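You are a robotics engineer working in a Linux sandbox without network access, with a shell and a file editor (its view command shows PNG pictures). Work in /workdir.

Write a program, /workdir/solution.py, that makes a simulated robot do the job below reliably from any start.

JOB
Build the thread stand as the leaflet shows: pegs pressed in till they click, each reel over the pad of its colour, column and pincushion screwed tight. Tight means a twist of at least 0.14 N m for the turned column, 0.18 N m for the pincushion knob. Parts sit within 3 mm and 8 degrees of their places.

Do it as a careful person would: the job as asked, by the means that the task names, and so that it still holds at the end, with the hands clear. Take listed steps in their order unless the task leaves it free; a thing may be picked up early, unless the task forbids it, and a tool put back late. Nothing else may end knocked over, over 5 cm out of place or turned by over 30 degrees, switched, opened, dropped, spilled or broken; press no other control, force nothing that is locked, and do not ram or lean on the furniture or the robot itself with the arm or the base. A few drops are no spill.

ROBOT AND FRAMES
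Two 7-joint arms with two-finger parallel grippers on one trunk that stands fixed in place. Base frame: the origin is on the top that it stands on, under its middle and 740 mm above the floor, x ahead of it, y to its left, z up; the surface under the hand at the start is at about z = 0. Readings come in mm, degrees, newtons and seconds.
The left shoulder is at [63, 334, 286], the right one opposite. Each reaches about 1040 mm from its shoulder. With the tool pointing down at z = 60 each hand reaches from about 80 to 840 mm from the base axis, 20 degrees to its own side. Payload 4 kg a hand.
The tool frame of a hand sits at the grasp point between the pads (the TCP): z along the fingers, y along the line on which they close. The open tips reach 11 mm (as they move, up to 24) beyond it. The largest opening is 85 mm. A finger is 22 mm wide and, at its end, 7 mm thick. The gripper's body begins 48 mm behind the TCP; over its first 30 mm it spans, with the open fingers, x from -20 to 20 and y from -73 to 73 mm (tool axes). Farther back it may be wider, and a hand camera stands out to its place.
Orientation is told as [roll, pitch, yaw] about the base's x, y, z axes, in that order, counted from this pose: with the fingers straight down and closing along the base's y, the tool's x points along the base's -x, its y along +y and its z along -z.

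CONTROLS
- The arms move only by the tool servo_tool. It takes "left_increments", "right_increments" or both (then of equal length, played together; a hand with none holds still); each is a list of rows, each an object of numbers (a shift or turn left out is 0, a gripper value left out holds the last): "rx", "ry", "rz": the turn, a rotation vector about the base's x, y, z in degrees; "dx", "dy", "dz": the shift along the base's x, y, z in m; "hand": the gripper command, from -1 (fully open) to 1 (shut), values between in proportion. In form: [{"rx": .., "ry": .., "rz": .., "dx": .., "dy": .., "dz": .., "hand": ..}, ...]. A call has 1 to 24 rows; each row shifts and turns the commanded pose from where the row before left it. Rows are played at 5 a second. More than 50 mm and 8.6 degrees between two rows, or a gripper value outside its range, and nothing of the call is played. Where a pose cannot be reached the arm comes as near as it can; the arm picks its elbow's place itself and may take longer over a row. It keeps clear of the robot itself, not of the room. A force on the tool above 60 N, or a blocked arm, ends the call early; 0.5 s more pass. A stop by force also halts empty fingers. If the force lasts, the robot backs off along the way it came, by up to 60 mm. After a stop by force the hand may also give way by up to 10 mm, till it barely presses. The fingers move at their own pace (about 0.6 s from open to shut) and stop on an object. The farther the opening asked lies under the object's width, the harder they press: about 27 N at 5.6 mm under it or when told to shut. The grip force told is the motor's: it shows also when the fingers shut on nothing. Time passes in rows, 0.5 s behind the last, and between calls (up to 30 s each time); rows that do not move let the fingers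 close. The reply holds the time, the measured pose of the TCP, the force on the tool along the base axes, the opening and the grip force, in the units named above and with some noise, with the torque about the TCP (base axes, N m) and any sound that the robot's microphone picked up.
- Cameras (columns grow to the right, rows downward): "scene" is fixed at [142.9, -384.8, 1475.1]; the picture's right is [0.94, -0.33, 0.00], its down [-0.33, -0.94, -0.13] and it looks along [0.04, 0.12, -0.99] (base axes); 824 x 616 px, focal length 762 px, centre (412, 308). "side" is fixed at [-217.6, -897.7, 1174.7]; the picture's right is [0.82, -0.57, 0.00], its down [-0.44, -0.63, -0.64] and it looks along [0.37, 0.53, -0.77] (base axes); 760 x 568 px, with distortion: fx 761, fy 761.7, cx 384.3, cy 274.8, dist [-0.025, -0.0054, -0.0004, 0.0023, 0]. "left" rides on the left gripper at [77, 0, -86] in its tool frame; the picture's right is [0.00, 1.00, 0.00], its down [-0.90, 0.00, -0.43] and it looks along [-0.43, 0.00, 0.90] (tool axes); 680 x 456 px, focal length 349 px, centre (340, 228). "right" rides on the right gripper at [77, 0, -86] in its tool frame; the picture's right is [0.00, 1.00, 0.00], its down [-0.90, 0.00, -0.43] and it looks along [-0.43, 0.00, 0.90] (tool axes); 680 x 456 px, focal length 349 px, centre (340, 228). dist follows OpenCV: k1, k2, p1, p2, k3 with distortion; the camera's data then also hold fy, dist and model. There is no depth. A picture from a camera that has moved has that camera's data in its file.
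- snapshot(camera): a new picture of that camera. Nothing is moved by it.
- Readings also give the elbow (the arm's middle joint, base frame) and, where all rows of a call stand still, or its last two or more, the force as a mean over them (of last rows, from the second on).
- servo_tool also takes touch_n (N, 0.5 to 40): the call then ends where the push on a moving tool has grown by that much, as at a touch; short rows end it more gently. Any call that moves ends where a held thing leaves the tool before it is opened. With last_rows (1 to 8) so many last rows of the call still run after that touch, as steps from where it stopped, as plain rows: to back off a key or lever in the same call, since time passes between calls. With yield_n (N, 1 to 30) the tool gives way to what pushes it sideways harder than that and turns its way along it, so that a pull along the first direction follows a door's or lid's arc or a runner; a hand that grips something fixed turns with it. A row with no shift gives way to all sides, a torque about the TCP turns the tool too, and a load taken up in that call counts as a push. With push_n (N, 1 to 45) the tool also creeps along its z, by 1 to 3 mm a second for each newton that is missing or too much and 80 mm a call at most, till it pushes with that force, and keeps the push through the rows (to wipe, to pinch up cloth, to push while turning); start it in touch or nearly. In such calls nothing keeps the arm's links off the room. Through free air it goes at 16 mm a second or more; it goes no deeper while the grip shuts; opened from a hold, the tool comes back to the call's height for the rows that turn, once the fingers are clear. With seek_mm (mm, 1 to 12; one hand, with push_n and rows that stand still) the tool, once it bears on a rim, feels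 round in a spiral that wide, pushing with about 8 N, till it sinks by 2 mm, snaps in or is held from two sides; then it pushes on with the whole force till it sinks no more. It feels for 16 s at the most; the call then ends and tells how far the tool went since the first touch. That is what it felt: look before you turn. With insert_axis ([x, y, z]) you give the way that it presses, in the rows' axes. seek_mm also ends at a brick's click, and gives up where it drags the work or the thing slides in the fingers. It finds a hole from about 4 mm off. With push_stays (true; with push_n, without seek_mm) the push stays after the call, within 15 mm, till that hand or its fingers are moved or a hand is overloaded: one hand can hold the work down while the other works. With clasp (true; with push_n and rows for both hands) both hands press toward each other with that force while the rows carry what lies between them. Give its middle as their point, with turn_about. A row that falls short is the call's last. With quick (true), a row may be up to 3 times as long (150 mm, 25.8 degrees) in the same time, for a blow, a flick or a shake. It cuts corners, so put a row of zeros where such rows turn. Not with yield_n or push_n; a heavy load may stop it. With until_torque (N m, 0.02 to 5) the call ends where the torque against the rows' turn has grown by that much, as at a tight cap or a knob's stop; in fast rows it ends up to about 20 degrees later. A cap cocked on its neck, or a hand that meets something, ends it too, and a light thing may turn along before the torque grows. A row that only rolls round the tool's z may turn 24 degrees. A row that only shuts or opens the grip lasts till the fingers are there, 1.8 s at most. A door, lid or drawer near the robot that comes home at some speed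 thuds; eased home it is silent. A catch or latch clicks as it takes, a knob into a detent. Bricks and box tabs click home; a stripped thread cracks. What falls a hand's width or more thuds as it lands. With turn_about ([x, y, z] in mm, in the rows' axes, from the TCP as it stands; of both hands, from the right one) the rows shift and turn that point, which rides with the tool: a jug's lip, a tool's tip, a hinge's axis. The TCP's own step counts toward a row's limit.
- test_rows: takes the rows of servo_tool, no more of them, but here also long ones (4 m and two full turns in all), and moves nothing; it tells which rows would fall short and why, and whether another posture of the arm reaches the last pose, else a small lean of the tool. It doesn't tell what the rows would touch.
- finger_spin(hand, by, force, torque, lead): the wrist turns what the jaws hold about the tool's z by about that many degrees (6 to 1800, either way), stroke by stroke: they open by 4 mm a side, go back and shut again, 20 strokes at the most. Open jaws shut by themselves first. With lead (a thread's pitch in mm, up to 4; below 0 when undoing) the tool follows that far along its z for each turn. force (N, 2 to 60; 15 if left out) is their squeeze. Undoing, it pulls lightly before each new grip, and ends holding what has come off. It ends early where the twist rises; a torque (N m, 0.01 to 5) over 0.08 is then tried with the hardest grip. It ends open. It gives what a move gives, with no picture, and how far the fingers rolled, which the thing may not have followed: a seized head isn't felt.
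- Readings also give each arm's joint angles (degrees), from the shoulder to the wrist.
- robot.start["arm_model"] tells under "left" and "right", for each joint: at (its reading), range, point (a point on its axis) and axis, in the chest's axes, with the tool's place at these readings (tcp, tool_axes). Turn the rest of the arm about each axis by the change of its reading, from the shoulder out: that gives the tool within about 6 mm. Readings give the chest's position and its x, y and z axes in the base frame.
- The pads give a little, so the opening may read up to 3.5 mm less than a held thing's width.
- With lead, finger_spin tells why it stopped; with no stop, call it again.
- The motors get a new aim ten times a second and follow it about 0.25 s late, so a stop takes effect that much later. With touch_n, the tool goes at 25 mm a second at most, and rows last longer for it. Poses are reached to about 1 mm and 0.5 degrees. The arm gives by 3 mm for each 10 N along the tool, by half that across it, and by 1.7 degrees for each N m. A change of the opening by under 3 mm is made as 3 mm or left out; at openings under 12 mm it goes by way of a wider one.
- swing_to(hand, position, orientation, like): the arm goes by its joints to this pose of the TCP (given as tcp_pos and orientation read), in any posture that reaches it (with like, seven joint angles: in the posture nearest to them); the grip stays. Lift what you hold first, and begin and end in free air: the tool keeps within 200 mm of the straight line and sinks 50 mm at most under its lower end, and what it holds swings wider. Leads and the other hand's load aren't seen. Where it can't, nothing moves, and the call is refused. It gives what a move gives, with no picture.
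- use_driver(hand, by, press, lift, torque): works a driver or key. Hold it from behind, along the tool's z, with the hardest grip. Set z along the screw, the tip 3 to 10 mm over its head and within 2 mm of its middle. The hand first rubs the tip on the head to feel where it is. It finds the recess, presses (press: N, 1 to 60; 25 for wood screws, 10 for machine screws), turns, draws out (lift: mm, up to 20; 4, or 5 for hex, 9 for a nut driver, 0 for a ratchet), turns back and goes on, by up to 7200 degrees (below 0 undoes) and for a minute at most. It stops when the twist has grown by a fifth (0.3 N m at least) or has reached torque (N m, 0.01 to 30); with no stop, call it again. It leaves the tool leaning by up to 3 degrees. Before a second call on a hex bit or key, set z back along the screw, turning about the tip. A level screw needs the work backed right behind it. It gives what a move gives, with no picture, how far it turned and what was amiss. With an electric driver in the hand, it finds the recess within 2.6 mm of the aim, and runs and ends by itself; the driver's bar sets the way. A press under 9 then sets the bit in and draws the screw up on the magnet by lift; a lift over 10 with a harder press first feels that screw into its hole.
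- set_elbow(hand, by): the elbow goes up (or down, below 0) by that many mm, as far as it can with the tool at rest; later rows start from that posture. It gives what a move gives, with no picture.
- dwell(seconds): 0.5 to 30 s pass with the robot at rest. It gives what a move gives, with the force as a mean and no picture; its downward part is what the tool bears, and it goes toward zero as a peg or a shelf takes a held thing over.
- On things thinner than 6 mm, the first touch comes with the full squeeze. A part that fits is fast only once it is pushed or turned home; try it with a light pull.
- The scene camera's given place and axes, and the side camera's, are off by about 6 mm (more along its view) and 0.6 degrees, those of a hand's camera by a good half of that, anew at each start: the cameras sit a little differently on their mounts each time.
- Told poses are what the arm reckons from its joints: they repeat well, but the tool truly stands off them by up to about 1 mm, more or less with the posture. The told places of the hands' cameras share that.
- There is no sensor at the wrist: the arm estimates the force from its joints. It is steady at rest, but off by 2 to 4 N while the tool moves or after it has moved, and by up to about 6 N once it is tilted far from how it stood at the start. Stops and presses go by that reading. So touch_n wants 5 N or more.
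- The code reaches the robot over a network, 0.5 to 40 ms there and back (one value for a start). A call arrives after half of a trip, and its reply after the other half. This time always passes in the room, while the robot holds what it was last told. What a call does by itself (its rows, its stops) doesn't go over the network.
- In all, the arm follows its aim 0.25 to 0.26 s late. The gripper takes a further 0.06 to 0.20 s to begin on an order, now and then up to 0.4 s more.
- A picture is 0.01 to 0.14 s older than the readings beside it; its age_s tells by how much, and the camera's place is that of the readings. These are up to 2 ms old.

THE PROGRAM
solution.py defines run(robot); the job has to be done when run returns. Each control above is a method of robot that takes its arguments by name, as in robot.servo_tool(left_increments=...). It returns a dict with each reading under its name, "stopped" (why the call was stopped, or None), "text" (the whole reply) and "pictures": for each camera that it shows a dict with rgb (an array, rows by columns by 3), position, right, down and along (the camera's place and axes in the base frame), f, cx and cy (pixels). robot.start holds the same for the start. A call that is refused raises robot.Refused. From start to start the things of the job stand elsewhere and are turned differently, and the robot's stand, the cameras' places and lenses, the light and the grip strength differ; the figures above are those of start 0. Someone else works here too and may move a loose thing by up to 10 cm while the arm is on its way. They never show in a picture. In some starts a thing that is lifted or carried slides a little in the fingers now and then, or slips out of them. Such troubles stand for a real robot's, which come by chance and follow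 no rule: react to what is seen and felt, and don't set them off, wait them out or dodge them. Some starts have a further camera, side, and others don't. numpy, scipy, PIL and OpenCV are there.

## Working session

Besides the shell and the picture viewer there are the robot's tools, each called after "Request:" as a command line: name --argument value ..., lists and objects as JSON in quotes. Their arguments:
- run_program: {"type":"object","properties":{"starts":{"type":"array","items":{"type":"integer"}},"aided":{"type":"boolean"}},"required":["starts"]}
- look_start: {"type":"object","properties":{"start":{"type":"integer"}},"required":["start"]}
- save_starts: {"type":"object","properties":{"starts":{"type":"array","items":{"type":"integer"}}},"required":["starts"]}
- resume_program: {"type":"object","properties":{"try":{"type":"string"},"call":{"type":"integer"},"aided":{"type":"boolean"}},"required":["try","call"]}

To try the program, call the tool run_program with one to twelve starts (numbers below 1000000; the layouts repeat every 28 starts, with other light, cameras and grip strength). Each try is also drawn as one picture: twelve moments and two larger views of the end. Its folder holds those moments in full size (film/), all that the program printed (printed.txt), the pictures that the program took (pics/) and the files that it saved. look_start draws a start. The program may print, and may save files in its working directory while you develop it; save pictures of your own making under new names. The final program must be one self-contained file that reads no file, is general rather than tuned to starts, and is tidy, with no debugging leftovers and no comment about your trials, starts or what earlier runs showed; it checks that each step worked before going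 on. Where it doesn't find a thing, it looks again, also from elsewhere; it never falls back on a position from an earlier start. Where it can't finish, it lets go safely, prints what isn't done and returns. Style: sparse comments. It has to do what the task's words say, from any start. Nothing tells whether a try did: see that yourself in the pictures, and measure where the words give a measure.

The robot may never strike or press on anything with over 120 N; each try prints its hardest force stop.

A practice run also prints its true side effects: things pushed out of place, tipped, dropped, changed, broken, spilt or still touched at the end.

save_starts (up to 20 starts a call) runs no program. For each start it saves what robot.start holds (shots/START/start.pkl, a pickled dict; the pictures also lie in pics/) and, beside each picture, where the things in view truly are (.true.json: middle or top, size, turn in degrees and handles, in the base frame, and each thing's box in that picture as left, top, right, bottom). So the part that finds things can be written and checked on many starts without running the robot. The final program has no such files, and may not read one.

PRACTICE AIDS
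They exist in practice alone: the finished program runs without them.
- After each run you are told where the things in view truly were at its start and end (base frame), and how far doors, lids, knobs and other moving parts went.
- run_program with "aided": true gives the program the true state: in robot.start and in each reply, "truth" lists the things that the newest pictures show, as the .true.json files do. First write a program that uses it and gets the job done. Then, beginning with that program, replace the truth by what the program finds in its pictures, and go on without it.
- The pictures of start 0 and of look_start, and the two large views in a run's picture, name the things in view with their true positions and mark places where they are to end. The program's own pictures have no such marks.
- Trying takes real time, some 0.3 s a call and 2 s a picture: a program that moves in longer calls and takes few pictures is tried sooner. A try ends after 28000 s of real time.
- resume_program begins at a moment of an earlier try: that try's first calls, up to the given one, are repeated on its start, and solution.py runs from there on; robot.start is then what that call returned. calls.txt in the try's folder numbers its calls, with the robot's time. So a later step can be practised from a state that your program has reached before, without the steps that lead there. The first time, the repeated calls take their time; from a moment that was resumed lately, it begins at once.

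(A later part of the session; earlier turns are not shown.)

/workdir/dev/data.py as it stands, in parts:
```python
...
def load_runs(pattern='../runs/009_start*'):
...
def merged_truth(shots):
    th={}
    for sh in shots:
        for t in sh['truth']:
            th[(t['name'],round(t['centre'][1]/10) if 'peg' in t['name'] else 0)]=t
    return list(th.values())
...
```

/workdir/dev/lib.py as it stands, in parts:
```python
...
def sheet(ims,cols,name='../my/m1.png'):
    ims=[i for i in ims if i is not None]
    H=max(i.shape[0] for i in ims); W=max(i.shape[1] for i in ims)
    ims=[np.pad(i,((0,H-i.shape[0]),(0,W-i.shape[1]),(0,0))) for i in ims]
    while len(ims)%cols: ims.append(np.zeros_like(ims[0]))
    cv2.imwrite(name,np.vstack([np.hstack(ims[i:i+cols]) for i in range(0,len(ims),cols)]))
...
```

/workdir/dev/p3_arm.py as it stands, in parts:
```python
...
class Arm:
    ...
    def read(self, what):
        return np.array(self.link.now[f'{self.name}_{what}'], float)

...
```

```bash
cd /workdir; cat dev/p3_arm.py; cat dev/p2a_view.py
```

```text
# ---------------------------------------------------------------- arms

UPPER_ARM, FOREARM, WRIST = 420.8, 314.3, 309.5
JAW_SPAN = 85.0


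def tip_reach(opening):
    """How far the fingertips lie beyond the TCP."""
    return np.sqrt(57.0 ** 2 - (opening / 2 - 5.5) ** 2) - 33.0


def hand_boxes(opening, closing_to=None):
    """Low and high corners, in tool axes with y mirrored, of the room that fingers, body and camera take."""
    closing_to = opening if closing_to is None else closing_to
    inner, outer, tip, back = closing_to / 2, opening / 2, tip_reach(closing_to), tip_reach(opening)
    boxes = np.array([[-11, inner, back - 18, 11, outer + 8, tip],
                      [-12, inner, back - 40, 12, outer + 16, back - 18],
                      [-20, inner, -50, 20, outer + 31, back - 40],
                      [-20, 0, -78, 20, max(outer + 31, 60), -48],
                      [-44, 0, -130, 44, 62, -78],
                      [-47, 0, -350, 47, 47, -130],
                      [30, 0, -122, 105, 25, -66],
                      [30, 0, -205, 85, 50, -140]], float)
    return boxes[:, :3], boxes[:, 3:]


def box_corners(box):
    low, high = np.asarray(box)[..., None, :]
    return low + np.array(list(itertools.product((0, 1), repeat=3))) * (high - low)


def box_distance(points, boxes):
    """Distance of points in tool axes to each box."""
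    q = np.concatenate([points[:, :1], np.abs(points[:, 1:2]), points[:, 2:]], 1)[:, None]
    return np.linalg.norm(np.maximum(np.maximum(boxes[0] - q, q - boxes[1]), 0), axis=2)


def tube(a, b, radius, step=18.0):
    a, b = np.array(a, float), np.array(b, float)
    ring = flat(np.linspace(0, 360, int(6.3 * radius / step), endpoint=False)) @ frame(unit(b - a)).T * radius
    line = np.linspace(a, b, int(np.linalg.norm(b - a) / step) + 2)
    return (line[:, None] + ring).reshape(-1, 3)


class Link:
    """The robot's calls, with its newest readings and what it has heard."""

    def __init__(self, robot):
        self.robot, self.now, self.sounds = robot, dict(robot.start), []

    def call(self, name, **arguments):
        reply = getattr(self.robot, name)(**arguments)
        self.now.update(reply)
        self.sounds += [line for line in reply['text'].splitlines() if line.startswith('heard')]
        return reply


class Arm:
    def __init__(self, link, name):
        self.link, self.name = link, name
        self.side = 1 if name == 'left' else -1
        chest = np.array(link.now['chest position'])
        self.shoulder = np.append(link.now['arm_model'][name]['point'][0][:2], 0) + chest
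        self.aim = self.pose
        self.opening = self.read('width')
        self.held = None
        self.parked = False

    def read(self, what):
        return np.array(self.link.now[f'{self.name}_{what}'], float)

    @property
    def pose(self):
        return self.read('tcp_pos'), Rotation.from_euler('xyz', self.read('orientation'), degrees=True).as_matrix() @ LEVEL

    def posture(self, p, R):
        """Joint angles with the elbow straight up, and where the elbow and wrist then lie."""
        wrist = p - WRIST * R[..., 2]
        w = wrist - self.shoulder
        r, d = np.hypot(w[..., 0], w[..., 1]), np.linalg.norm(w, axis=-1)
        bend = 180 - np.degrees(np.arccos(np.clip((UPPER_ARM ** 2 + FOREARM ** 2 - d ** 2) / (2 * UPPER_ARM * FOREARM), -1, 1)))
        lean = np.degrees(np.arctan2(r, w[..., 2]) - np.arccos(np.clip((UPPER_ARM ** 2 + d ** 2 - FOREARM ** 2) / (2 * UPPER_ARM * d), -1, 1)))
        turn, y = about(UP, heading(w)), np.array([0.0, 1.0, 0.0])
        M = np.swapaxes(turn @ about(y, lean + bend), -1, -2) @ R
        q5, q7 = heading(M[..., 2]), wrap(np.degrees(np.arctan2(M[..., 2, 1], -M[..., 2, 0])) - 180)
        q6 = np.degrees(np.arccos(np.clip(M[..., 2, 2], -1, 1)))
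        s = self.side
        joints = np.stack([-s * heading(w), lean, 0 * lean, bend, s * q5, q6, s * q7], -1)
        return joints, self.shoulder + UPPER_ARM * (turn @ about(y, lean))[..., 2], wrist

    def strain(self, p, R):
        """A cost that grows toward the joints' limits and is infinite beyond them."""
        q, _, wrist = self.posture(p, R)
        slack = np.stack([140 - abs(q[..., 0]), q[..., 1] + 25, 143 - q[..., 3], q[..., 3] - 18, 110 - abs(q[..., 4]),
                          q[..., 5] - 10, 113 - q[..., 5], 165 - abs(q[..., 6]), gap(wrist, self.shoulder) / 4 - 25], -1)
        scale = np.array([20, 10, 5, 10, 30, 8, 8, 25, 10])
        return np.where(slack.min(-1) > 0, np.exp(-np.maximum(slack, 0) / scale).sum(-1), np.inf)

    def arc(self, a, b):
        """Poses from a to b along which the wrist goes round the shoulder and no joint winds up."""
        def describe(p, R):
            w = p - WRIST * R[:, 2] - self.shoulder
            local = about(UP, -heading(w)) @ R
            tilt = align(-UP, local[:, 2])
            return np.array([np.hypot(*w[:2]), heading(w), p[2], *rotvec(tilt)[:2], heading((tilt.T @ local)[:, 0])])

        def build(v):
            R = about(UP, v[1]) @ Rotation.from_rotvec([v[3], v[4], 0], degrees=True).as_matrix() @ about(UP, v[5]) @ DOWNWARD
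            p = self.shoulder + v[0] * flat(v[1]) + WRIST * R[:, 2]
            return np.array([p[0], p[1], v[2]]), R

        def between(t):
            v = start + (end - start) * t
            half = np.radians(np.clip(end[1] - start[1], -170, 170)) / 2
            v[0] = max(v[0] * np.cos(half) / np.cos((2 * t - 1) * half), min(v[0], 280))
            return build(v)

        start, end = describe(*a), describe(*b)
        fine = [between(t) for t in np.linspace(0, 1, 13)]
        n = max(max(np.linalg.norm(q[0] - p[0]) / 45, np.linalg.norm(rotvec(q[1] @ p[1].T)) / 8) for p, q in zip(fine, fine[1:]))
        return [between(t) for t in np.linspace(0, 1, int(np.ceil(12 * n)) + 1)[1:]]

    @staticmethod
    def line(a, b, step=45.0, turn=8.0):
        shift, spin = b[0] - a[0], rotvec(b[1] @ a[1].T)
        n = int(np.ceil(max(np.linalg.norm(shift) / step, np.linalg.norm(spin) / turn, 1e-6)))
        return [(a[0] + shift * k / n, Rotation.from_rotvec(spin * k / n, degrees=True).as_matrix() @ a[1]) for k in range(1, n + 1)]

    def rows(self, poses):
        return [dict(zip(('dx', 'dy', 'dz', 'rx', 'ry', 'rz'), map(float, [*(b[0] - a[0]) / 1000, *rotvec(b[1] @ a[1].T)])))
                for a, b in zip([self.aim] + poses, poses)]

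    def can_follow(self, poses):
        keys = [poses[i] for i in np.unique(np.linspace(0, len(poses) - 1, 24).round().astype(int))]
        try:
            return 'fall short' not in self.link.call('test_rows', **{self.name + '_increments': self.rows(keys)})['text']
        except self.link.robot.Refused:
            return False

    def follow(self, poses, opening=None, **options):
        """Plays the poses; returns why it stopped early, or None."""
        self.parked = False
        for i in range(0, len(poses), 24):
            rows = self.rows(poses[i:i + 24])
            if opening is not None:
                self.opening = opening
                rows[0]['hand'] = float(np.clip(1 - 2 * opening / JAW_SPAN, -1, 1))
            stopped = self.link.call('servo_tool', **{self.name + '_increments': rows}, **options)['stopped']
            self.aim = self.pose if stopped or 'push_n' in options else poses[i:i + 24][-1]
            if stopped:
                return stopped
        return None

    def travel(self, poses, opening=None):
        """Goes through free air and comes to rest."""
        stopped = self.follow(poses + poses[-1:], opening)
        if stopped:
            raise Trouble(f'the {self.name} arm was stopped: {stopped}')
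        miss = np.linalg.norm(self.pose[0] - poses[-1][0])
        if miss > 2.5 or np.linalg.norm(rotvec(self.pose[1] @ poses[-1][1].T)) > 1.5:
            self.aim = self.pose
            if miss > 25 or self.follow(self.line(self.aim, poses[-1]) + poses[-1:]) or np.linalg.norm(self.pose[0] - poses[-1][0]) > 4:
                self.aim = self.pose
                raise Trouble(f'the {self.name} arm fell short')

    def shifted(self, by):
        return self.aim[0] + by, self.aim[1]

    def settle(self, pose, point, within=0.3):
        """Trims the aim until a point fixed in the tool is measured to lie where it would at the pose."""
        for _ in range(3):
            p, R = self.pose
            miss = pose[0] + pose[1] @ point - p - R @ point
            if np.linalg.norm(miss * [1, 1, 0.4]) < within:
                return
            self.follow([self.shifted(np.clip(miss, -6, 6))])

    def jaws(self, opening):
        self.follow([self.aim], opening)
        for _ in range(2):
            if abs(self.read('width') - opening) < 2.5 or (opening == 0 and self.read('grasp_force') > 12):
                break
            self.follow([self.aim] * 2)
        return float(self.read('width'))

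    def swing(self, pose):
        """Takes the pose with the elbow up, whatever the posture was."""
        self.link.call('swing_to', hand=self.name, position=pose[0].tolist(), like=self.posture(*pose)[0].tolist(),
                       orientation=Rotation.from_matrix(pose[1] @ LEVEL).as_euler('xyz', degrees=True).tolist())
        self.aim = pose if np.linalg.norm(self.pose[0] - pose[0]) < 2.5 else self.pose

    def elbow_astray(self):
        return np.linalg.norm(self.read('elbow') - self.posture(*self.pose)[1])


# ---------------------------------------------------------------- cameras

class Eye:
    """What is learnt about a hand's camera: how it sits off its told place, and its colour cast."""

    def __init__(self):
        self.trim = np.zeros(6)
        self.tints = np.zeros((160, 160))
        self.level = np.log(125.0)


class View:
    def __init__(self, picture, eye, pose, opening):
        self.picture, self.eye, self.pose, self.opening = picture, eye, pose, opening
        self.rgb = picture['rgb']
        self.size = np.array(self.rgb.shape[1::-1])
        self.told = np.column_stack([picture[k] for k in ('right', 'down', 'along')])
        self.clear = np.ones(self.rgb.shape[:2], np.uint8)
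        for corners in self.hand():
            uv = self.project(pose[0] + box_corners(corners) @ pose[1].T)
            cv2.fillConvexPoly(self.clear, cv2.convexHull(uv.round().astype(np.int32)), 0)
        self.clear = cv2.erode(self.clear, np.ones((5, 5), np.uint8), borderValue=0).astype(bool)
        self.labels = self.odds = None

    def hand(self):
        low, high = hand_boxes(self.opening)
        return [np.array([a, b]) * [1, side, 1] for a, b in zip(low[:4], high[:4]) for side in (1, -1)]

    def camera(self, trim=0.0):
        trim = self.eye.trim + trim
        return self.picture['position'] + self.told @ trim[:3], self.told @ Rotation.from_rotvec(trim[3:], degrees=True).as_matrix()

    def project(self, points, trim=0.0):
        place, axes = self.camera(trim)
        q, lens = (points - place) @ axes, self.picture
        x, y = (np.clip(q[..., i] / np.maximum(q[..., 2], 1), -5, 5) for i in (0, 1))
        if lens.get('dist') is not None:
            k1, k2, p1, p2, k3 = lens['dist']
            r2 = np.minimum(x * x + y * y, 2)
            k = 1 + r2 * (k1 + r2 * (k2 + r2 * k3))
            x, y = x * k + 2 * p1 * x * y + p2 * (r2 + 2 * x * x), y * k + p1 * (r2 + 2 * y * y) + 2 * p2 * x * y
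        return np.stack([x * lens['f'] + lens['cx'] - 0.5, y * lens.get('fy', lens['f']) + lens['cy'] - 0.5], -1)

    def below(self, height):
        """Where each pixel's ray meets a level plane."""
        place, axes = self.camera()
        rows, columns = np.indices(self.rgb.shape[:2], np.float32) + 0.5
        lens = self.picture
        rays = np.dstack([columns - lens['cx'], rows - lens['cy'], 0 * rows + lens['f']]) @ axes.T.astype(np.float32)
        return place.astype(np.float32) + rays * np.float32(place[2] - height) / np.maximum(-rays[..., 2:], 1)

    def pixels(self, points):
        """Rows and columns of the points, and whether the picture shows them past the fingers."""
        column, row = np.moveaxis(np.clip(self.project(points).round(), 0, self.size - 1).astype(int), -1, 0)
        return row, column, self.clear[row, column]

    def sees(self, points, things):
        """Which points are in the picture and hidden by neither the hand nor the things."""
        place = self.camera()[0]
        uv = self.project(points)
        seen = ((uv > 4) & (uv < self.size - 5)).all(1)
        start, rays = (place - self.pose[0]) @ self.pose[1], (points - place) @ self.pose[1]
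        for corners in self.hand():
            cuts = (corners[:, None] - start) / np.where(abs(rays) < 1e-9, 1e-9, rays)
            enter, leave = cuts.min(0).max(1), cuts.max(0).min(1)
            seen &= ~((enter < leave) & (enter < 1) & (leave > 0))
        for thing in things:
            if seen.any():
                seen[seen] = ~thing.hides(points[seen], place)
        return seen

    def edges(self, uv, normals, reach):
        """Contrast along each normal, in steps of half a pixel."""
        steps = np.arange(-reach - 1, reach + 1.01, 0.5)
        across = normals[:, ::-1] * [1, -1]
        lines = (uv[:, None, None] + across[:, None, None] * np.array([-1.0, 0, 1])[:, None, None]
                 + normals[:, None, None] * steps[:, None]).astype(np.float32)
        colours = cv2.remap(self.rgb, lines.reshape(len(uv), -1, 2), None, cv2.INTER_CUBIC, borderMode=cv2.BORDER_REPLICATE)
        colours = colours.reshape(len(uv), 3, -1, 3).mean(1) @ np.array([[1 / 3, 1.3, 0], [1 / 3, -1.3, -1.3], [1 / 3, 0, 1.3]])
        change = colours[:, 4:] - colours[:, :-4]
        return steps[2:-2], np.linalg.norm(change, axis=2) / (colours[..., 0].mean(1, keepdims=True) + 25)


def contour(thing, place, step):
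    """Points and tangents of the rims and of the outline, seen from a place."""
    axes, shape = frame(thing.axis), thing.shape
    eye = (place - thing.base) @ axes
    points, tangents = [], []
    for r, z in shape.rims:
        n = int(np.clip(2 * np.pi * r / step, 10, 72))
        turns = (np.arange(n) + 0.5) * 360 / n
        points.append(flat(turns) * r + UP * z)
        tangents.append(flat(turns + 90))
    for a, b in zip(shape.corners, shape.corners[1:]):
        dr, dz = b - a
        cosine = (a[0] + dr / dz * (eye[2] - a[1])) / max(np.hypot(*eye[:2]), 1e-6) if dz > 2 else 1
        if abs(cosine) < 0.97:
            n = int(np.ceil(dz / step))
            r, z = (a + (b - a) * ((np.arange(n) + 0.5) / n)[:, None]).T
            for out in flat(heading(eye) + np.degrees(np.arccos(cosine)) * np.array([1, -1])):
                points.append(out * r[:, None] + UP * z[:, None])
                tangents.append(np.tile(unit(out * dr + UP * dz), (n, 1)))
    return thing.base + np.concatenate(points) @ axes.T, np.concatenate(tangents) @ axes.T


def fit(build, spread, views, others=(), slack=3.0, trimmed=False):
    """Moves the things that build(x) gives until their contours lie on the pictures' edges.

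    x starts at zero with the given spread; if trimmed, its last six numbers adjust the camera.
    Returns x, its uncertainty, and the share of the contours that found an edge.
    """
    spread = np.array(spread, float)
    x, nudges = np.zeros(len(spread)), np.diag(np.full(len(spread), 0.05))
    for width in slack * np.array([1, 0.7, 0.45, 0.3, 0, 0]):
        variants = [(build(v), v[-6:] if trimmed else 0.0) for v in [x, *(x + nudges)]]
        things, trim = variants[0]
        found = []
        for view in views:
            place = view.camera(trim)[0]
            scale = view.picture['f'] / np.linalg.norm(things[0].middle - place)
            lines = [contour(thing, place, 5 / scale) for thing in things]
            points, tangents = (np.concatenate(column) for column in zip(*lines))
            seen = view.sees(points, [*things, *others])
            if seen.sum() < 8:
                continue
            uv = np.array([view.project(np.concatenate([new.base + (line[0] - old.base) @ align(old.axis, new.axis).T
                                                        for line, old, new in zip(lines, things, moved)])[seen], shift)
                           for moved, shift in variants])
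            normals = unit(view.project(points[seen] + tangents[seen] * 0.2, trim) - uv[0])[:, ::-1] * [1, -1]
            blur = max(width * scale, 1.0)
            steps, contrast = view.edges(uv[0], normals, np.ceil(2 * blur) + 1)
            inner = contrast[:, 1:-1]
            peaks = (inner >= contrast[:, :-2]) & (inner >= contrast[:, 2:])
            best = (peaks * np.sqrt(inner) * np.exp(-0.5 * (steps[1:-1] / blur) ** 2)).argmax(1) + 1
            before, at, after = (contrast[np.arange(len(best)), best + k] for k in (-1, 0, 1))
            miss = steps[best] + 0.25 * np.clip((after - before) / np.maximum(2 * at - before - after, 1e-6), -1, 1)
            strength = np.clip((at - 0.04) / 0.15, 0, 1) * peaks.any(1)
            found.append((((uv[1:] - uv[0]) * normals).sum(2).T / 0.05, miss, strength, np.full(len(miss), 0.6 * blur)))
        if not found:
            return x, spread, 0.0
        slopes, miss, strength, scatter = (np.concatenate(column) for column in zip(*found))
        change = np.zeros(len(x))
        for _ in range(4):
            weights = strength / (scatter ** 2 + (miss - slopes @ change) ** 2) / 3
            firmness = slopes.T @ (slopes * weights[:, None]) + np.diag(spread ** -2)
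            change = np.linalg.solve(firmness, slopes.T @ (weights * miss) - x / spread ** 2)
        x = x + change
    support = np.mean(np.minimum(2 * strength, 1) * (abs(miss - slopes @ change) < 1.0))
    return x, np.sqrt(np.diag(np.linalg.inv(firmness))), support
```

```bash
cd /workdir; cat dev/p2b_find.py; cat dev/p4_plan.py
```

```text
# ---------------------------------------------------------------- finding things

NAMES = list(MATERIALS)
CELL = 5.0
CELLS = np.moveaxis(np.mgrid[-80:640:CELL, -1000:1100:CELL, 0:1][..., 0], 0, -1)


def tones(view):
    soft = cv2.GaussianBlur(view.rgb.astype(np.float32), (0, 0), 0.8) + 4
    return np.log(soft[..., 0] / soft[..., 1]), np.log(soft[..., 2] / soft[..., 1]), np.log(soft.mean(2))


def note_tints(view):
    """Counts the tints of the ground before the robot, from which the camera's cast follows."""
    a, b, _ = tones(view)
    ground = view.below(0)
    front = view.clear & (abs(ground[..., 0] - 220) < 200) & (abs(ground[..., 1]) < 450)
    view.eye.tints += np.histogram2d(a[front], b[front], 160, [[-0.8, 0.8]] * 2)[0]


def cast(eye):
    mass = np.sqrt(ndimage.gaussian_filter(eye.tints, 1.5))
    votes = sum(weight * ndimage.shift(mass, -100 * np.array(MATERIALS[name][:2]), order=1)
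                for name, weight in (('table', 1.5), ('tray', 1), ('wood', 1)))[45:115, 45:115]
    return (np.array(np.unravel_index(votes.argmax(), votes.shape)) - 34.5) / 100


def likelihoods(view):
    a, b, light = tones(view)
    a, b = (tone - np.float32(shift) for tone, shift in zip((a, b), cast(view.eye)))
    table = view.clear & (np.hypot(a - MATERIALS['table'][0], b - MATERIALS['table'][1]) < 0.03)
    if table.sum() > 4000:
        view.eye.level = np.median(light[table])
    light -= view.eye.level
    for a0, b0, light0, rich, hue, bright in MATERIALS.values():
        cos, sin = (float(f(np.arctan2(b0, a0))) for f in (np.cos, np.sin))
        da, db = a - a0, b - b0
        far = ((da * cos + db * sin) / rich) ** 2 + ((db * cos - da * sin) / hue) ** 2 + ((light - light0) / bright) ** 2
        yield (1 + far / 6) ** -4.5 / (rich * hue * bright) + 0.5


def labels(view):
    if view.labels is None:
        view.labels, best = np.zeros(view.clear.shape, np.uint8), 0
        for number, chance in enumerate(likelihoods(view)):
            view.labels[chance > best] = number
            best = np.maximum(best, chance)
    return view.labels


def odds(view, ground):
    """For each material and pixel, tenths of the log odds that it shows this material and not the ground."""
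    if view.odds is None:
        chances = np.array([chance.astype(np.float16) for chance in likelihoods(view)])
        table, tray, wood = (chances[NAMES.index(name)] for name in ('table', 'tray', 'wood'))
        bare = np.maximum(np.maximum(table, tray), wood * ground.on_board('wood', view.below(BOARD_TOP), 6))
        other = 0.8 * bare.astype(np.float32) + 0.2 * chances.mean(0, np.float32)
        view.odds = np.array([(10 * np.clip(np.log(chance / other), -2, 3) * view.clear).astype(np.int8) for chance in chances])
    return view.odds


class Ground:
    """The table's side edges, the leaflet's lower edge and the two boards, as the views show them."""

    def __init__(self, views):
        votes, seen = np.zeros((len(NAMES), *CELLS.shape[:2])), np.zeros(CELLS.shape[:2])
        for view in views:
            row, column, clear = view.pixels(CELLS + UP * BOARD_TOP / 2)
            votes += clear & (labels(view)[row, column] == np.arange(len(NAMES))[:, None, None])
            seen += clear
        share = dict(zip(NAMES, votes / np.maximum(seen, 1)))
        x, y = CELLS[:, 0, 0], CELLS[0, :, 1]
        table = (share['table'] > 0.4)[x > 100].sum(0) * CELL
        strips, _ = ndimage.label(ndimage.binary_closing(table > 50, np.ones(65)))
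        span = y[strips == np.bincount(strips[abs(y) < 330]).argmax()]
        self.right, self.left = min(span.min(), -380), max(span.max(), 380)
        inside = (CELLS[..., 1] > self.right) & (CELLS[..., 1] < self.left)
        self.boards = {}
        for name in ('tray', 'wood'):
            mask = ndimage.binary_fill_holes(ndimage.binary_closing(inside & (share[name] > 0.4), np.ones((3, 3))))
            patches, count = ndimage.label(ndimage.binary_opening(mask, np.ones((10, 10))))
            if count:
                patch = CELLS[patches == 1 + np.bincount(patches.ravel())[1:].argmax()]
                middle, size, turn = cv2.minAreaRect(patch[:, :2].astype(np.float32))
                self.boards[name] = np.array(middle), np.array(size) / 2 + CELL / 2, about(UP, turn)[:2, :2]
        paper = ndimage.binary_closing(share['white pad'] + share['white'] + share['steel'] > 0.5, np.ones((1, 9)))
        rows = x[((paper & inside & (abs(CELLS[..., 1] - self.middle()) < 300)).sum(1) * CELL > 150) & (x > 250)]
        self.far = max(self.corners()[:, 0].max(), rows.min() - 25 if len(rows) else 0)

    def corners(self):
        signs = np.array([[1, 1], [1, -1], [-1, 1], [-1, -1]])
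        return np.concatenate([middle + (signs * half) @ axes.T for middle, half, axes in self.boards.values()] or [[[300, 0]]])

    def middle(self):
        return self.corners()[:, 1].mean()

    def on_board(self, name, points, margin):
        if name not in self.boards:
            return np.zeros(points.shape[:-1], bool)
        middle, half, axes = self.boards[name]
        return (abs((points[..., :2] - middle) @ axes) < half + margin).all(-1)

    def height(self, points, margin=4.0):
        return BOARD_TOP * (self.on_board('tray', points, margin) | self.on_board('wood', points, margin))

    def holds(self, points, margin=0.0):
        y = points[..., 1]
        return (points[..., 0] < self.far + 25 - margin) & (y > self.right + margin) & (y < self.left - margin)

    def spots(self):
        """Places on the bare table, away from its edges and the boards."""
        cells = CELLS[::5, ::5].reshape(-1, 3)
        return cells[self.holds(cells, 80) & (self.height(cells, 40) == 0) & (cells[:, 0] > 80)]


def evidence(things, view, ground, shifts, others=()):
    """The things' patches that the view shows: their area, and their summed odds at each shift along the ground."""
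    place = view.camera()[0]
    columns = []
    for thing in things:
        points, normals, areas, materials = thing.shape.patches
        axes = frame(thing.axis)
        points = thing.base + points @ axes.T
        facing = (unit(place - points) * (normals @ axes.T)).sum(1)
        columns.append([column[facing > 0.1] for column in (points, areas * facing, materials)])
    points, areas, materials = (np.concatenate(column) for column in zip(*columns))
    seen = view.sees(points, [*things, *others])
    middle = things[0].middle
    uv = view.project(points[seen]) + (view.project(middle + shifts) - view.project(middle))[:, None]
    column, row = np.moveaxis(np.clip(uv.round(), 0, view.size - 1).astype(int), -1, 0)
    return areas[seen].sum(), odds(view, ground)[materials[seen], row, column] @ areas[seen] / 10


def best_views(views, point, others, most=4):
    """The nearest views that show the point."""
    probes = point + 12 * np.concatenate([flat(np.arange(4) * 90.0), [UP]])
    shown = [(view.sees(probes, others).mean() / np.linalg.norm(view.camera()[0] - point), i) for i, view in enumerate(views)]
    return [views[i] for worth, i in sorted(shown, reverse=True)[:most] if worth > 0]


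def likeness(things, views, ground, others=()):
    """The mean odds over what the views show of the things, and that area."""
    area, total = np.sum([[area, total[0]] for area, total in
                          (evidence(things, view, ground, np.zeros((1, 3)), others) for view in views)], 0)
    return total / max(area, 1.0), area / len(views)


def seeds(shape, views, ground, region, others, most):
    """Places where the views show the shape's chief material."""
    found = np.zeros(CELLS.shape[:2])
    cells = CELLS[region] + UP * ground.height(CELLS[region], 0)[:, None]
    for height in {shape.height / 2, min(shape.radius, shape.height / 2)}:
        votes, seen = 0.0, 0.5
        for view in views:
            row, column, clear = view.pixels(cells + UP * height)
            votes, seen = votes + np.maximum(odds(view, ground)[NAMES.index(shape.key), row, column] - 5, 0), seen + clear
        found[region] = np.maximum(found[region], votes / seen)
    found = ndimage.gaussian_filter(found, max(shape.radius / 2, 3) / CELL)
    for other in others:
        found[gap(CELLS, other.middle) < 0.8 * other.shape.radius * (other.shape is not DISC)] = 0
    peaks = (found == ndimage.maximum_filter(found, 5)) & (found > 1) & region
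    return CELLS[peaks][np.argsort(-found[peaks])[:most]]


def candidates(postures, views, ground, region, others, most=5):
    """For each likely place the best of the postures (lists of things round the origin), the best first."""
    shape = postures[0][0].shape
    step = np.clip(shape.radius / 7, 2.0, 4.0)
    shifts = np.mgrid[-6:7, -6:7, 0:1].reshape(3, -1).T * step
    found = []
    for seed in seeds(shape, views, ground, region, others, most):
        seed = seed + UP * ground.height(seed, 0)
        near = [other for other in others if gap(other.middle, seed) < 160]
        chosen = best_views(views, seed + UP * shape.height / 2, [other for other in near if other.shape is not DISC])
        options = []
        for posture in postures if chosen else []:
            things = [thing.at(thing.base + seed) for thing in posture]
            total = sum(evidence(things, view, ground, shifts, near)[1] for view in chosen) / len(chosen)
            options.append((total.max(), [thing.at(thing.base + shifts[total.argmax()]) for thing in things], chosen, near))
        found += sorted(options, key=lambda option: -option[0])[:1]
    return sorted(found, key=lambda option: -option[0])


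def resting(name, shape):
    """The ways in which a loose part can stand or lie round the origin."""
    for tilt in shape.rests:
        for turn in np.arange(0, 180 if shape is PEG or shape in REELS.values() else 360, 15.0) if tilt else [0.0]:
            axis = about(flat(turn), tilt) @ UP
            lowest = (shape.corners @ [-np.sin(np.radians(tilt)), axis[2]]).min()
            thing = Thing(name, shape, -axis * [1, 1, 0] * shape.height / 2 - UP * lowest, axis)
            yield [thing, Thing('socket', SOCKET, thing.base)] if shape is PEG and not tilt else [thing]


def refine(things, views, others, shift=3.0, rise=2.0, tilt=8.0):
    """Fits a part, and whatever stands upright with it, to the edges."""
    part, axes = things[0], frame(things[0].axis)

    def build(x):
        axis = unit(part.axis + axes[:, :2] @ np.radians(x[3:]))
        return [part.at(part.middle + x[:3] - axis * part.shape.height / 2, axis)] + [t.at(t.base + x[:3]) for t in things[1:]]

    x, _, support = fit(build, [shift, shift, rise, tilt, tilt], views, others, slack=shift)
    return build(x), support


# ---------------------------------------------------------------- planning

SPINS = np.arange(0.0, 360.0, 15.0)
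LEAFLET_SLOPE = 0.5


class Room:
    """What the hands have to keep clear of."""

    def __init__(self, ground, arms):
        self.ground = ground
        posts = [tube(a.shoulder * [1, 1, 0], a.shoulder + UP * 50, 56) for a in arms]
        plate = np.mgrid[-110:76:15.4, -30:31:15, 85:131:15].reshape(3, -1).T
        self.robot = np.concatenate(posts + [tube([0, 0, 0], [0, 0, 85], 48), plate, tube([0, 0, 130], [-150, 0, 800], 24)])
        self.things = np.zeros((0, 3))

    def furnish(self, things):
        self.things = np.concatenate([t.cloud() for t in things])

    def clearance(self, pose, opening, closing_to=None, held=None):
        """The least room that the hand, and what it holds, has left after the margins."""
        p, R = pose
        boxes = hand_boxes(opening, closing_to)
        corners = p + box_corners([boxes[0] * [1, 0, 1] - boxes[1] * [0, 1, 0], boxes[1]]) @ R.T
        rest = corners[1:].reshape(-1, 3)
        tips = p + np.mgrid[-11:12:11, -1:2:2, 0:1].reshape(3, -1).T @ np.diag([1, boxes[1][0, 1], 0]) @ R.T + boxes[1][0, 2] * R[:, 2]
        room = [10 * (tips[:, 2] - self.ground.height(tips) - 0.8).min() + 2, rest[:, 2].min() - BOARD_TOP - 2,
                self.inside(corners.reshape(-1, 3))]
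        for cloud, margin in ((self.things, np.array([2.5, 3, 4, 5, 6, 8, 7, 8])), (self.robot, 10)):
            local = (cloud - p) @ R
            local = local[(abs(local[:, :2]) < 140).all(1) & (local[:, 2] < 60)]
            if len(local):
                room.append((box_distance(local, boxes) - margin).min())
        if held is not None:
            load = held.carried(pose)
            local = (np.concatenate([self.things, self.robot]) - load.middle) @ frame(load.axis)
            out = np.maximum([np.hypot(*local[:, :2].T) - load.shape.radius, abs(local[:, 2]) - load.shape.height / 2], 0)
            room += [np.hypot(*out).min() - 8, load.cloud()[:, 2].min() - BOARD_TOP - 6]
        return min(room)

    def inside(self, points, radius=0.0):
        """The least distance to the side walls and the leaflet's slope."""
        g = self.ground
        far = g.far + LEAFLET_SLOPE * np.minimum(points[..., 2], 300) - points[..., 0]
        return min(far.min(), points[..., 1].min() - g.right - 10, g.left - 10 - points[..., 1].max()) - radius

    def fits(self, arm, poses):
        """Whether the joints allow the poses, one after the other, with the links inside the room."""
        p, R = (np.array(column) for column in zip(*poses))
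        q, elbow, wrist = arm.posture(p, R)
        return (np.isfinite(arm.strain(p, R)).all() and (abs(np.diff(q, axis=0)) < 60).all()
                and self.inside(np.stack([elbow, wrist]), 45) > 0)

    def route(self, arm, a, b, opening, held=None):
        """Up, across at the lowest height that is free, and down; None if there is no way."""
        first = max(a[0][2], b[0][2])
        for height in np.arange(first, max(first + 1, 380), 25):
            above = [(np.append(pose[0][:2], height), pose[1]) for pose in (a, b)]
            across = arm.arc(*above)
            poses = arm.line(a, above[0]) + across + arm.line(above[1], b)
            inner = [pose for pose in across if min(gap(pose[0], a[0]), gap(pose[0], b[0])) > 15]
            if (all(self.clearance(pose, opening, held=held) > 8 for pose in inner)
                    and all(self.clearance(pose, opening, held=held) > 0 for pose in across) and self.fits(arm, poses[1:] or poses)):
                return poses
        return None

    def shaft(self, arm, pose, way, length, opening, closing_to=None):
        """The clearance along a straight approach that ends at the pose; below zero if it is not free."""
        poses = [(pose[0] + way * s, pose[1]) for s in np.linspace(0, length, int(length / 22) + 2)]
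        room = self.clearance(pose, opening, closing_to)
        if room < 0 or not self.fits(arm, poses):
            return -1.0
        return min([room] + [self.clearance(q, opening) for q in poses[1:]])


class Grasp:
    """A way to take a part: the turn about its axis, and the tool's lean from that axis toward the camera's side."""

    def __init__(self, arm, spin, lean, flip=False):
        self.arm, self.spin, self.lean, self.flip = arm, spin, lean, flip
        self.axes = None

    def orient(self, thing):
        """The part as this grasp takes it; a reel is the same either way up."""
        if self.axes is None:
            return thing.flipped() if self.flip else thing
        return thing.flipped() if thing.axis @ self.axes[:, 2] < 0 and thing.shape in REELS.values() else thing

    def pose(self, thing, ground):
        thing = self.orient(thing)
        shape = thing.shape
        if self.axes is None:
            self.axes = frame(thing.axis) @ about(UP, self.spin)
        R = align(self.axes[:, 2], thing.axis) @ self.axes @ about(np.array([0.0, 1.0, 0.0]), -self.lean) @ DOWNWARD
        p = thing.base + thing.axis * shape.seat - R[:, 2] * (tip_reach(shape.width) - 12)
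        spread = np.linspace(shape.width / 2, self.opening(shape) / 2 + 8, 3)
        tips = p + np.array([[x, s * y, tip_reach(shape.width)] for x in (-11, 11) for s in (-1, 1) for y in spread]) @ R.T
        back = (ground.height(tips) + 1.0 - tips[:, 2]).max() / max(-R[2, 2], 0.3)
        if shape is DISH:
            back = max(back, (4.5 - (tips - thing.base) @ thing.axis).max())
        self.bite = 12 - max(back, 0) + 11 * np.sin(np.radians(min(abs(self.lean), 90 - abs(self.lean) if thing.tilt > 50 else 90)))
        return p - R[:, 2] * max(back, 0), R

    @staticmethod
    def opening(shape):
        return shape.width + (22 if shape is KNOB else 18)

    @staticmethod
    def way(pose):
        """The direction from which the open fingers come: from above, along their faces."""
        y = pose[1][:, 1]
        return unit(UP - y * y[2])


def rise(thing):
    """How far above its grasp the hand looks at a part, and lifts it to."""
    return 75.0 if thing.shape in (PEG, COLUMN) else 65.0


def set_down(held, base, spin, axis=UP):
    """The pose that puts the held part on the base point, with the hand turned by spin about the part."""
    R = frame(axis) @ about(UP, spin) @ DOWNWARD @ align(held.axis, -UP)
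    return base - R @ held.base, R


class Planner:
    def __init__(self, room, arms):
        self.room, self.arms = room, arms

    def grasps(self, thing, leans):
        """Free grasps with their poses, the easiest first."""
        found = []
        flips = (False, True) if thing.shape in REELS.values() and thing.tilt > 50 else (False,)
        spins = (0.0, 180.0) if thing.tilt > 50 else SPINS
        for arm, flip, lean, spin in itertools.product(self.arms, flips, leans, spins):
            grasp = Grasp(arm, spin, lean, flip)
            pose = grasp.pose(thing, self.room.ground)
            cost = float(arm.strain(*pose)) + abs(lean) / 25 + angle(-pose[1][:, 2], UP) / 100 + 0.5 * arm.parked
            cost += abs(arm.posture(*pose)[0][6]) / 300
            if np.isfinite(cost) and pose[1][2, 2] < -0.4 and grasp.bite > min(thing.shape.width / 3, 6):
                found.append((cost, grasp, pose))
        found.sort(key=lambda entry: entry[0])
        for cost, grasp, pose in found:
            room = self.room.shaft(grasp.arm, pose, Grasp.way(pose), rise(thing), Grasp.opening(thing.shape), thing.shape.width)
            if room >= 0:
                yield cost + np.exp(-room / 4), grasp, pose

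    def placings(self, arm, held, base, approach, axis=UP, spins=SPINS, wind=None):
        """Free poses that put the held part at the base point, the easiest first."""
        found = []
        for spin in spins:
            pose = set_down(held, base, spin, axis)
            roll = arm.side * arm.posture(*pose)[0][6]
            cost = float(arm.strain(*pose)) + (abs(roll) / 300 if wind is None else abs(roll - wind) / 60)
            if np.isfinite(cost):
                room = self.room.shaft(arm, pose, UP, approach, held.shape.width + 12, held.shape.width)
                if room >= 0:
                    found.append((cost + np.exp(-room / 4), spin, pose))
        return sorted(found, key=lambda entry: entry[0])

    def transfers(self, thing, targets, leans, most=14):
        """Grasps paired with the best placing on one of the targets (base, approach, axis, wind), the cheapest first."""
        found, known, counts = [], {}, {}
        for cost, grasp, pose in self.grasps(thing, leans):
            key = grasp.arm.name, grasp.lean, grasp.flip
            held = grasp.orient(thing).relative(pose)
            counts[key] = counts.get(key, 0) + 1
            if key not in known:
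                known[key] = [(option, target) for target in targets
                              for option in self.placings(grasp.arm, held, target[0], target[1], target[2], wind=target[3])[:4]]
            if known[key] and counts[key] <= 4:
                turns = [option[0] + np.linalg.norm(rotvec(option[2][1] @ pose[1].T)) / 300 for option, _ in known[key]]
                option, target = known[key][int(np.argmin(turns))]
                found.append((cost + min(turns), grasp, target, option[1]))
                if len(found) >= most:
                    break
        return sorted(found, key=lambda entry: entry[0])
```

```bash
cd /workdir/dev; cat lib.py data.py truthlib.py s1.py t8.py t_plan.py
```

```text
import time,sys,os
for f in ('p1_geom','p3_arm','p2a_view','p2b_find','p4_plan','data','truthlib'):
    if os.path.exists(f+'.py'): exec(compile(open(f+'.py').read(),f+'.py','exec'))
np.set_printoptions(precision=2,suppress=True,linewidth=200)
def make_views(shots):
    eyes={'left':Eye(),'right':Eye()}; out=[]
    for sh in shots:
        v=View(sh['cam'],eyes[sh['hand']],sh['pose'],sh['opening']); v.tag=sh['tag']; v.name=sh['hand']; v.truth=sh['truth']; out.append(v)
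    return eyes,out
def draw(view,things,others=(),zoom=3,pad=25,size=None):
    P=[]
    for t in things:
        p,_=contour(t,view.camera()[0],1.5); P.append(p[view.sees(p,[*things,*others])])
    uv=view.project(np.concatenate(P))
    if len(uv)<3: return None
    lo=np.maximum(uv.min(0)-pad,0).astype(int); hi=np.minimum(uv.max(0)+pad,view.size).astype(int)
    if size: zoom=size/(hi-lo).max()
    im=cv2.resize(view.picture['rgb'][lo[1]:hi[1],lo[0]:hi[0],::-1],None,fx=zoom,fy=zoom,interpolation=cv2.INTER_CUBIC)
    for q in (uv-lo+.5)*zoom-.5: cv2.circle(im,tuple((q*16).round().astype(int)),14,(255,0,255),-1,cv2.LINE_AA,4)
    return im
def sheet(ims,cols,name='../my/m1.png'):
    ims=[i for i in ims if i is not None]
    H=max(i.shape[0] for i in ims); W=max(i.shape[1] for i in ims)
    ims=[np.pad(i,((0,H-i.shape[0]),(0,W-i.shape[1]),(0,0))) for i in ims]
    while len(ims)%cols: ims.append(np.zeros_like(ims[0]))
    cv2.imwrite(name,np.vstack([np.hstack(ims[i:i+cols]) for i in range(0,len(ims),cols)]))
def calibrated(s,shots):
    W=pickle.load(open('worlds.pkl','rb'))[s]
    eyes,views=make_views(shots)
    for h in eyes: eyes[h].trim=W['trim'][h].copy()
    return eyes,views
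import glob,pickle,re
def load_runs(pattern='../runs/009_start*'):
    out={}
    for d in sorted(glob.glob(pattern)):
        try: D=pickle.load(open(d+'/shots.pkl','rb'))
        except Exception: continue
        s=int(re.search(r'start(\d+)',d).group(1))
        for sh in D['shots']:
            sh['cam']['rgb']=cv2.imdecode(sh['png'],1)[:,:,::-1].copy()
        out[s]=D['shots']
    return out
def merged_truth(shots):
    th={}
    for sh in shots:
        for t in sh['truth']:
            th[(t['name'],round(t['centre'][1]/10) if 'peg' in t['name'] else 0)]=t
    return list(th.values())
def old_view(f,eye,opening=85.):
    o=pickle.load(open(f'../runs/{f}.pkl','rb')); h,c=list(o['pictures'].items())[0]
    Rc=np.column_stack([c['right'],c['down'],c['along']]); Rt=Rc@np.column_stack([[0,1,0],[-.903,0,-.4297],[-.4297,0,.903]]).T
    v=View(c,eye,(c['position']-Rt@[77,0,-86.5],Rt),opening); v.tag=f.split('/')[1]; v.name=h; v.truth=o['truth']; return v
import json
def load_truth(s):
    th={}
    for k in (s%28,s%28+28):
      for c in ['scene','right','left','side']:
        try: d=json.load(open(f'/workdir/shots/{k}/pics/000_{c}.true.json'))
        except Exception: continue
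        for t in d['things']:
            key=(t['name'],round(t['centre'][1]/10) if 'peg' in t['name'] else 0)
            if k==s or key not in th: th[key]=t
    return list(th.values())
def truth_thing(t, hint=None):
    n=t['name']
    if 'peg' in n: name,shape='peg',PEG
    elif 'cotton reel' in n: c=n.split()[0]; name,shape=c+' reel',REELS[c]
    elif 'column' in n: name,shape='column',COLUMN
    elif 'dish' in n: name,shape='dish',DISH
    elif 'knob' in n: name,shape='knob',KNOB
    else: return None
    c=np.array(t['centre'],float); tilt=t['tilt']
    if tilt>50: axis=flat(t['yaw']+90.)
    elif tilt>3 and hint is not None: axis=UP*np.cos(np.radians(tilt))+hint(c)*np.sin(np.radians(tilt))
    else: axis=UP; c[2]=t['foot_top_z'][0]+shape.height/2
    return Thing(name,shape,c-axis*shape.height/2,axis)
def truth_foot(t):
    return Foot([t['centre'][0],t['centre'][1],0],t['yaw']-90.)
class TruthGround:
    def __init__(s,bx,by):
        s.b=[(bx,by),(bx,by+530)]; s.far=bx+130; s.right=by-370; s.left=by+930
    def height(s,p):
        return np.max([8.*((abs(p[...,0]-x)<133)&(abs(p[...,1]-y)<138)) for x,y in s.b],0)
    def hint(s,c):
        x,y=min(s.b,key=lambda b:abs(b[1]-c[1])); d=c[:2]-[x,y]; i=int(np.argmax(abs(d)-[130,135])); v=np.zeros(3); v[i]=np.sign(d[i]); return v
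    def spots(s):
        g=np.mgrid[120:s.far-50:25,s.right+100:s.left-100:25,0:1].reshape(3,-1).T.astype(float)
        return g[np.all([(abs(g[:,0]-x)>165)|(abs(g[:,1]-y)>170) for x,y in s.b],0)]
def truth_world(T):
    col=[t for t in T if 'column' in t['name']][0]['centre']
    ground=TruthGround(col[0]+30,col[1]-100)
    foot=truth_foot([t for t in T if 'foot' in t['name']][0])
    loose=[x for x in (truth_thing(t,ground.hint) for t in T if 'peg' not in t['name']) if x]
    loose+=[Thing('peg',PEG,[col[0]-75,col[1]-50*i,8]) for i in range(5)]
    return foot,loose,ground

import pickle
def run(robot):
    np.set_printoptions(precision=1, suppress=True, linewidth=200)
    link = Link(robot); arms = [Arm(link, 'left'), Arm(link, 'right')]
    truth, shots = {}, []
    def upright(x, y, z, cam):
        return np.array([x, y, z], float), about(UP, cam) @ DOWNWARD
    def snap(arm, tag):
        o = link.call('snapshot', camera=arm.name)
        for t in o['truth']: truth[t['name']] = t
        pic = o['pictures'][arm.name]
        shots.append(dict(tag=tag, hand=arm.name, pose=arm.pose, opening=float(arm.read('width')), truth=o['truth'],
                          png=cv2.imencode('.png', pic['rgb'][:, :, ::-1])[1], cam={k: v for k, v in pic.items() if k != 'rgb'}))
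        if tag == 'A': print(link.now['time_s'], arm.name, tag, arm.pose[0], arm.read('joint angles'), 'astray %.0f' % arm.elbow_astray())
    def go(arm, pose):
        try:
            arm.travel(arm.arc(arm.aim, pose))
        except Trouble as e:
            print('TROUBLE', e, pose[0], arm.pose[0])
    for t in robot.start['truth']: truth[t['name']] = t
    for arm in sorted(arms, key=lambda a: -a.side * a.pose[0][1]):
        rest = upright(360, arm.side * 280, 310, 0)
        p, R = arm.aim
        arm.travel(arm.line(arm.aim, (np.array([min(p[0], 370), p[1], 310]), R)))
        turn = heading(rest[0] - arm.shoulder) - heading(arm.aim[0] - arm.shoulder)
        go(arm, (rest[0], about(UP, turn) @ R))
        arm.swing(rest)
        snap(arm, 'A')
    for arm in arms:
        s = arm.side
        by = truth['thread stand board']['centre'][1] if 'thread stand board' in truth else truth['turned column']['centre'][1] - 100
        views = [('C', upright(305, s * 280, 300, 0))]
        if s * (by + (530 if s > 0 else 0)) > 300: views += [('D', upright(340, s * 500, 310, s * 15)), ('E', upright(200, s * 560, 310, s * 10))]
        views += [('B', upright(360, s * 90, 310, -s * 15)), ('G', upright(230, s * 90, 310, -s * 15))]
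        foot = np.array(truth['thread stand foot']['centre']) * [1, 1, 0]
        az = heading(foot - arm.shoulder)
        for k, (roll, z, back) in enumerate([(0, 230, -20), (-75, 170, 0), (75, 150, 10)]):
            views.append((f'F{k}', upright(*(foot - back * flat(az + roll))[:2], z, az + roll)))
        for tag, pose in views:
            go(arm, pose)
            snap(arm, tag)
        arm.travel(arm.line(arm.aim, arm.shifted(UP * 120)))
        go(arm, upright(300, s * 330 if s * by > -100 else s * 300, 310, 0) if s < 0 else upright(300, 330 if by < -200 else 560, 310, 0))
    pickle.dump(dict(shots=shots, start={k: v for k, v in robot.start.items() if k != 'pictures'}), open('shots.pkl', 'wb'))
    print('done', link.now['time_s'])
exec(open('lib.py').read())
R=load_runs(); ims=[]
for s,shots in R.items():
    if sys.argv[1:] and str(s) not in sys.argv[1:]: continue
    eyes,views=make_views(shots); T=merged_truth(shots); foot,loose,g=truth_world(T)
    views=[v for v in views if v.tag[0]!='F']; t0=time.time()
    for v in views: note_tints(v)
    G=Ground(views); lf=[t for t in T if 'leaflet' in t['name']]
    print(s,[cast(e) for e in eyes.values()],'R %d/%d L %d/%d far %d/%d'%(G.right,g.right,G.left,g.left,G.far,lf[0]['centre'][0]-97),*[f'{k}{b[0]-g.b[i]}{b[1]*2}' for i,(k,b) in enumerate(G.boards.items())],'%.1fs'%(time.time()-t0))
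    if s in (57,60,66):
        pal=np.array([(120,140,120),(230,190,150),(90,170,220),(30,50,90),(0,140,180),(160,160,160),(0,0,0),(0,0,200),(0,210,210),(0,130,0),(200,0,0),(220,220,220),(60,60,255),(0,255,255),(0,220,0),(255,80,80),(255,255,255)],np.uint8)
        for v in views:
            if v.tag=='B': ims+=[v.rgb[::-1,::-1,::-1],pal[labels(v)][::-1,::-1]]
sheet([cv2.resize(i,None,fx=.7,fy=.7,interpolation=cv2.INTER_AREA) for i in ims],4)
import json,pickle,time,sys
exec(open('lib.py').read())
np.set_printoptions(precision=1,suppress=True,linewidth=200)
exec(open('truthlib.py').read())
class R: pass
for s in (map(int,sys.argv[1:]) if sys.argv[1:] else range(28)):
    r=R(); r.start=pickle.load(open(f'../shots/{s}/start.pkl','rb')); L=Link(r); arms=[Arm(L,'left'),Arm(L,'right')]
    T=load_truth(s); foot,loose,ground=truth_world(T)
    room=Room(ground,arms); pl=Planner(room,arms)
    fixed=[Thing('socket',SOCKET,t.base) for t in loose if t.shape is PEG]
    steps=[('peg',c,22,25) for c in COLOURS]+[(c+' reel',c,32,70) for c in COLOURS]+[('column',None,22,25),('dish',None,107,35),('knob',None,123,20)]
    out=[];t0=time.time()
    for name,c,z,app in steps:
        th=[t for t in loose if t.name==name][0]; loose.remove(th)
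        room.furnish(foot.pieces()+fixed+loose)
        leans=sorted({s*l for l in th.shape.leans for s in(1,-1)}) if name!='knob' else [0]
        tr=pl.transfers(th,[(foot.place(c)+UP*z,app,UP,None)],leans)
        if tr: out.append(f"{name.replace(' reel','')}{'*' if th.tilt>50 else ''}:{tr[0][1].arm.name[0]}{tr[0][1].lean}")
        else:
            g=[(g.arm.name[0],g.lean) for _,g,_ in pl.grasps(th,leans+([90,-90] if th.tilt>50 else []))]
            out.append(f"{name}{'*' if th.tilt>50 else ''}:NONE{sorted(set(g))}")
        fixed.append(th.at(foot.place(c)+UP*z,UP))
    print(s,' '.join(out),'%.0fs'%(time.time()-t0),flush=True)
```

```bash
cd /workdir/dev; cat > t9.py <<'E'
exec(open('lib.py').read())
R=load_runs('../runs/009_start'+sys.argv[1])
for s,shots in R.items():
    ims=[]
    for sh in shots:
        im=sh['cam']['rgb'][::-1,::-1,::-1].copy(); cv2.putText(im,sh['hand'][0]+sh['tag'],(10,30),0,1,(0,0,255),2); ims.append(cv2.resize(im,None,fx=.7,fy=.7,interpolation=cv2.INTER_AREA))
    sheet(ims,4)
    print([ (t['name'],t['centre'],t['tilt']) for t in merged_truth(shots)])
E
python t9.py 66
```

```text
[('thread stand foot', [232.0, 253.0, 18.0], 0), ('red cotton reel', [279.0, 529.0, 31.0], 0), ('yellow cotton reel', [51.0, 611.0, 15.0], 90), ('green cotton reel', [260.0, 636.0, 31.0], 0), ('blue cotton reel', [11.0, 534.0, 23.0], 0), ('white cotton reel', [164.0, 523.0, 31.0], 0), ('pin dish', [215.0, -108.0, 16.0], 0), ('wooden peg', [125.0, 70.0, 42.0], 0), ('wooden peg', [125.0, 20.0, 42.0], 0), ('wooden peg', [125.0, -30.0, 42.0], 0), ('wooden peg', [125.0, -80.0, 42.0], 0), ('wooden peg', [125.0, -130.0, 42.0], 0), ('turned column', [200.0, 70.0, 63.0], 0), ('pincushion knob', [229.0, -13.0, 33.0], 0), ('thread stand leaflet', [484.0, 240.0, 133.0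], 0), ('thread stand board', [230.0, -30.0, 12.0], 0), ('reel board', [224.0, 534.0, 9.0], 0)]
```

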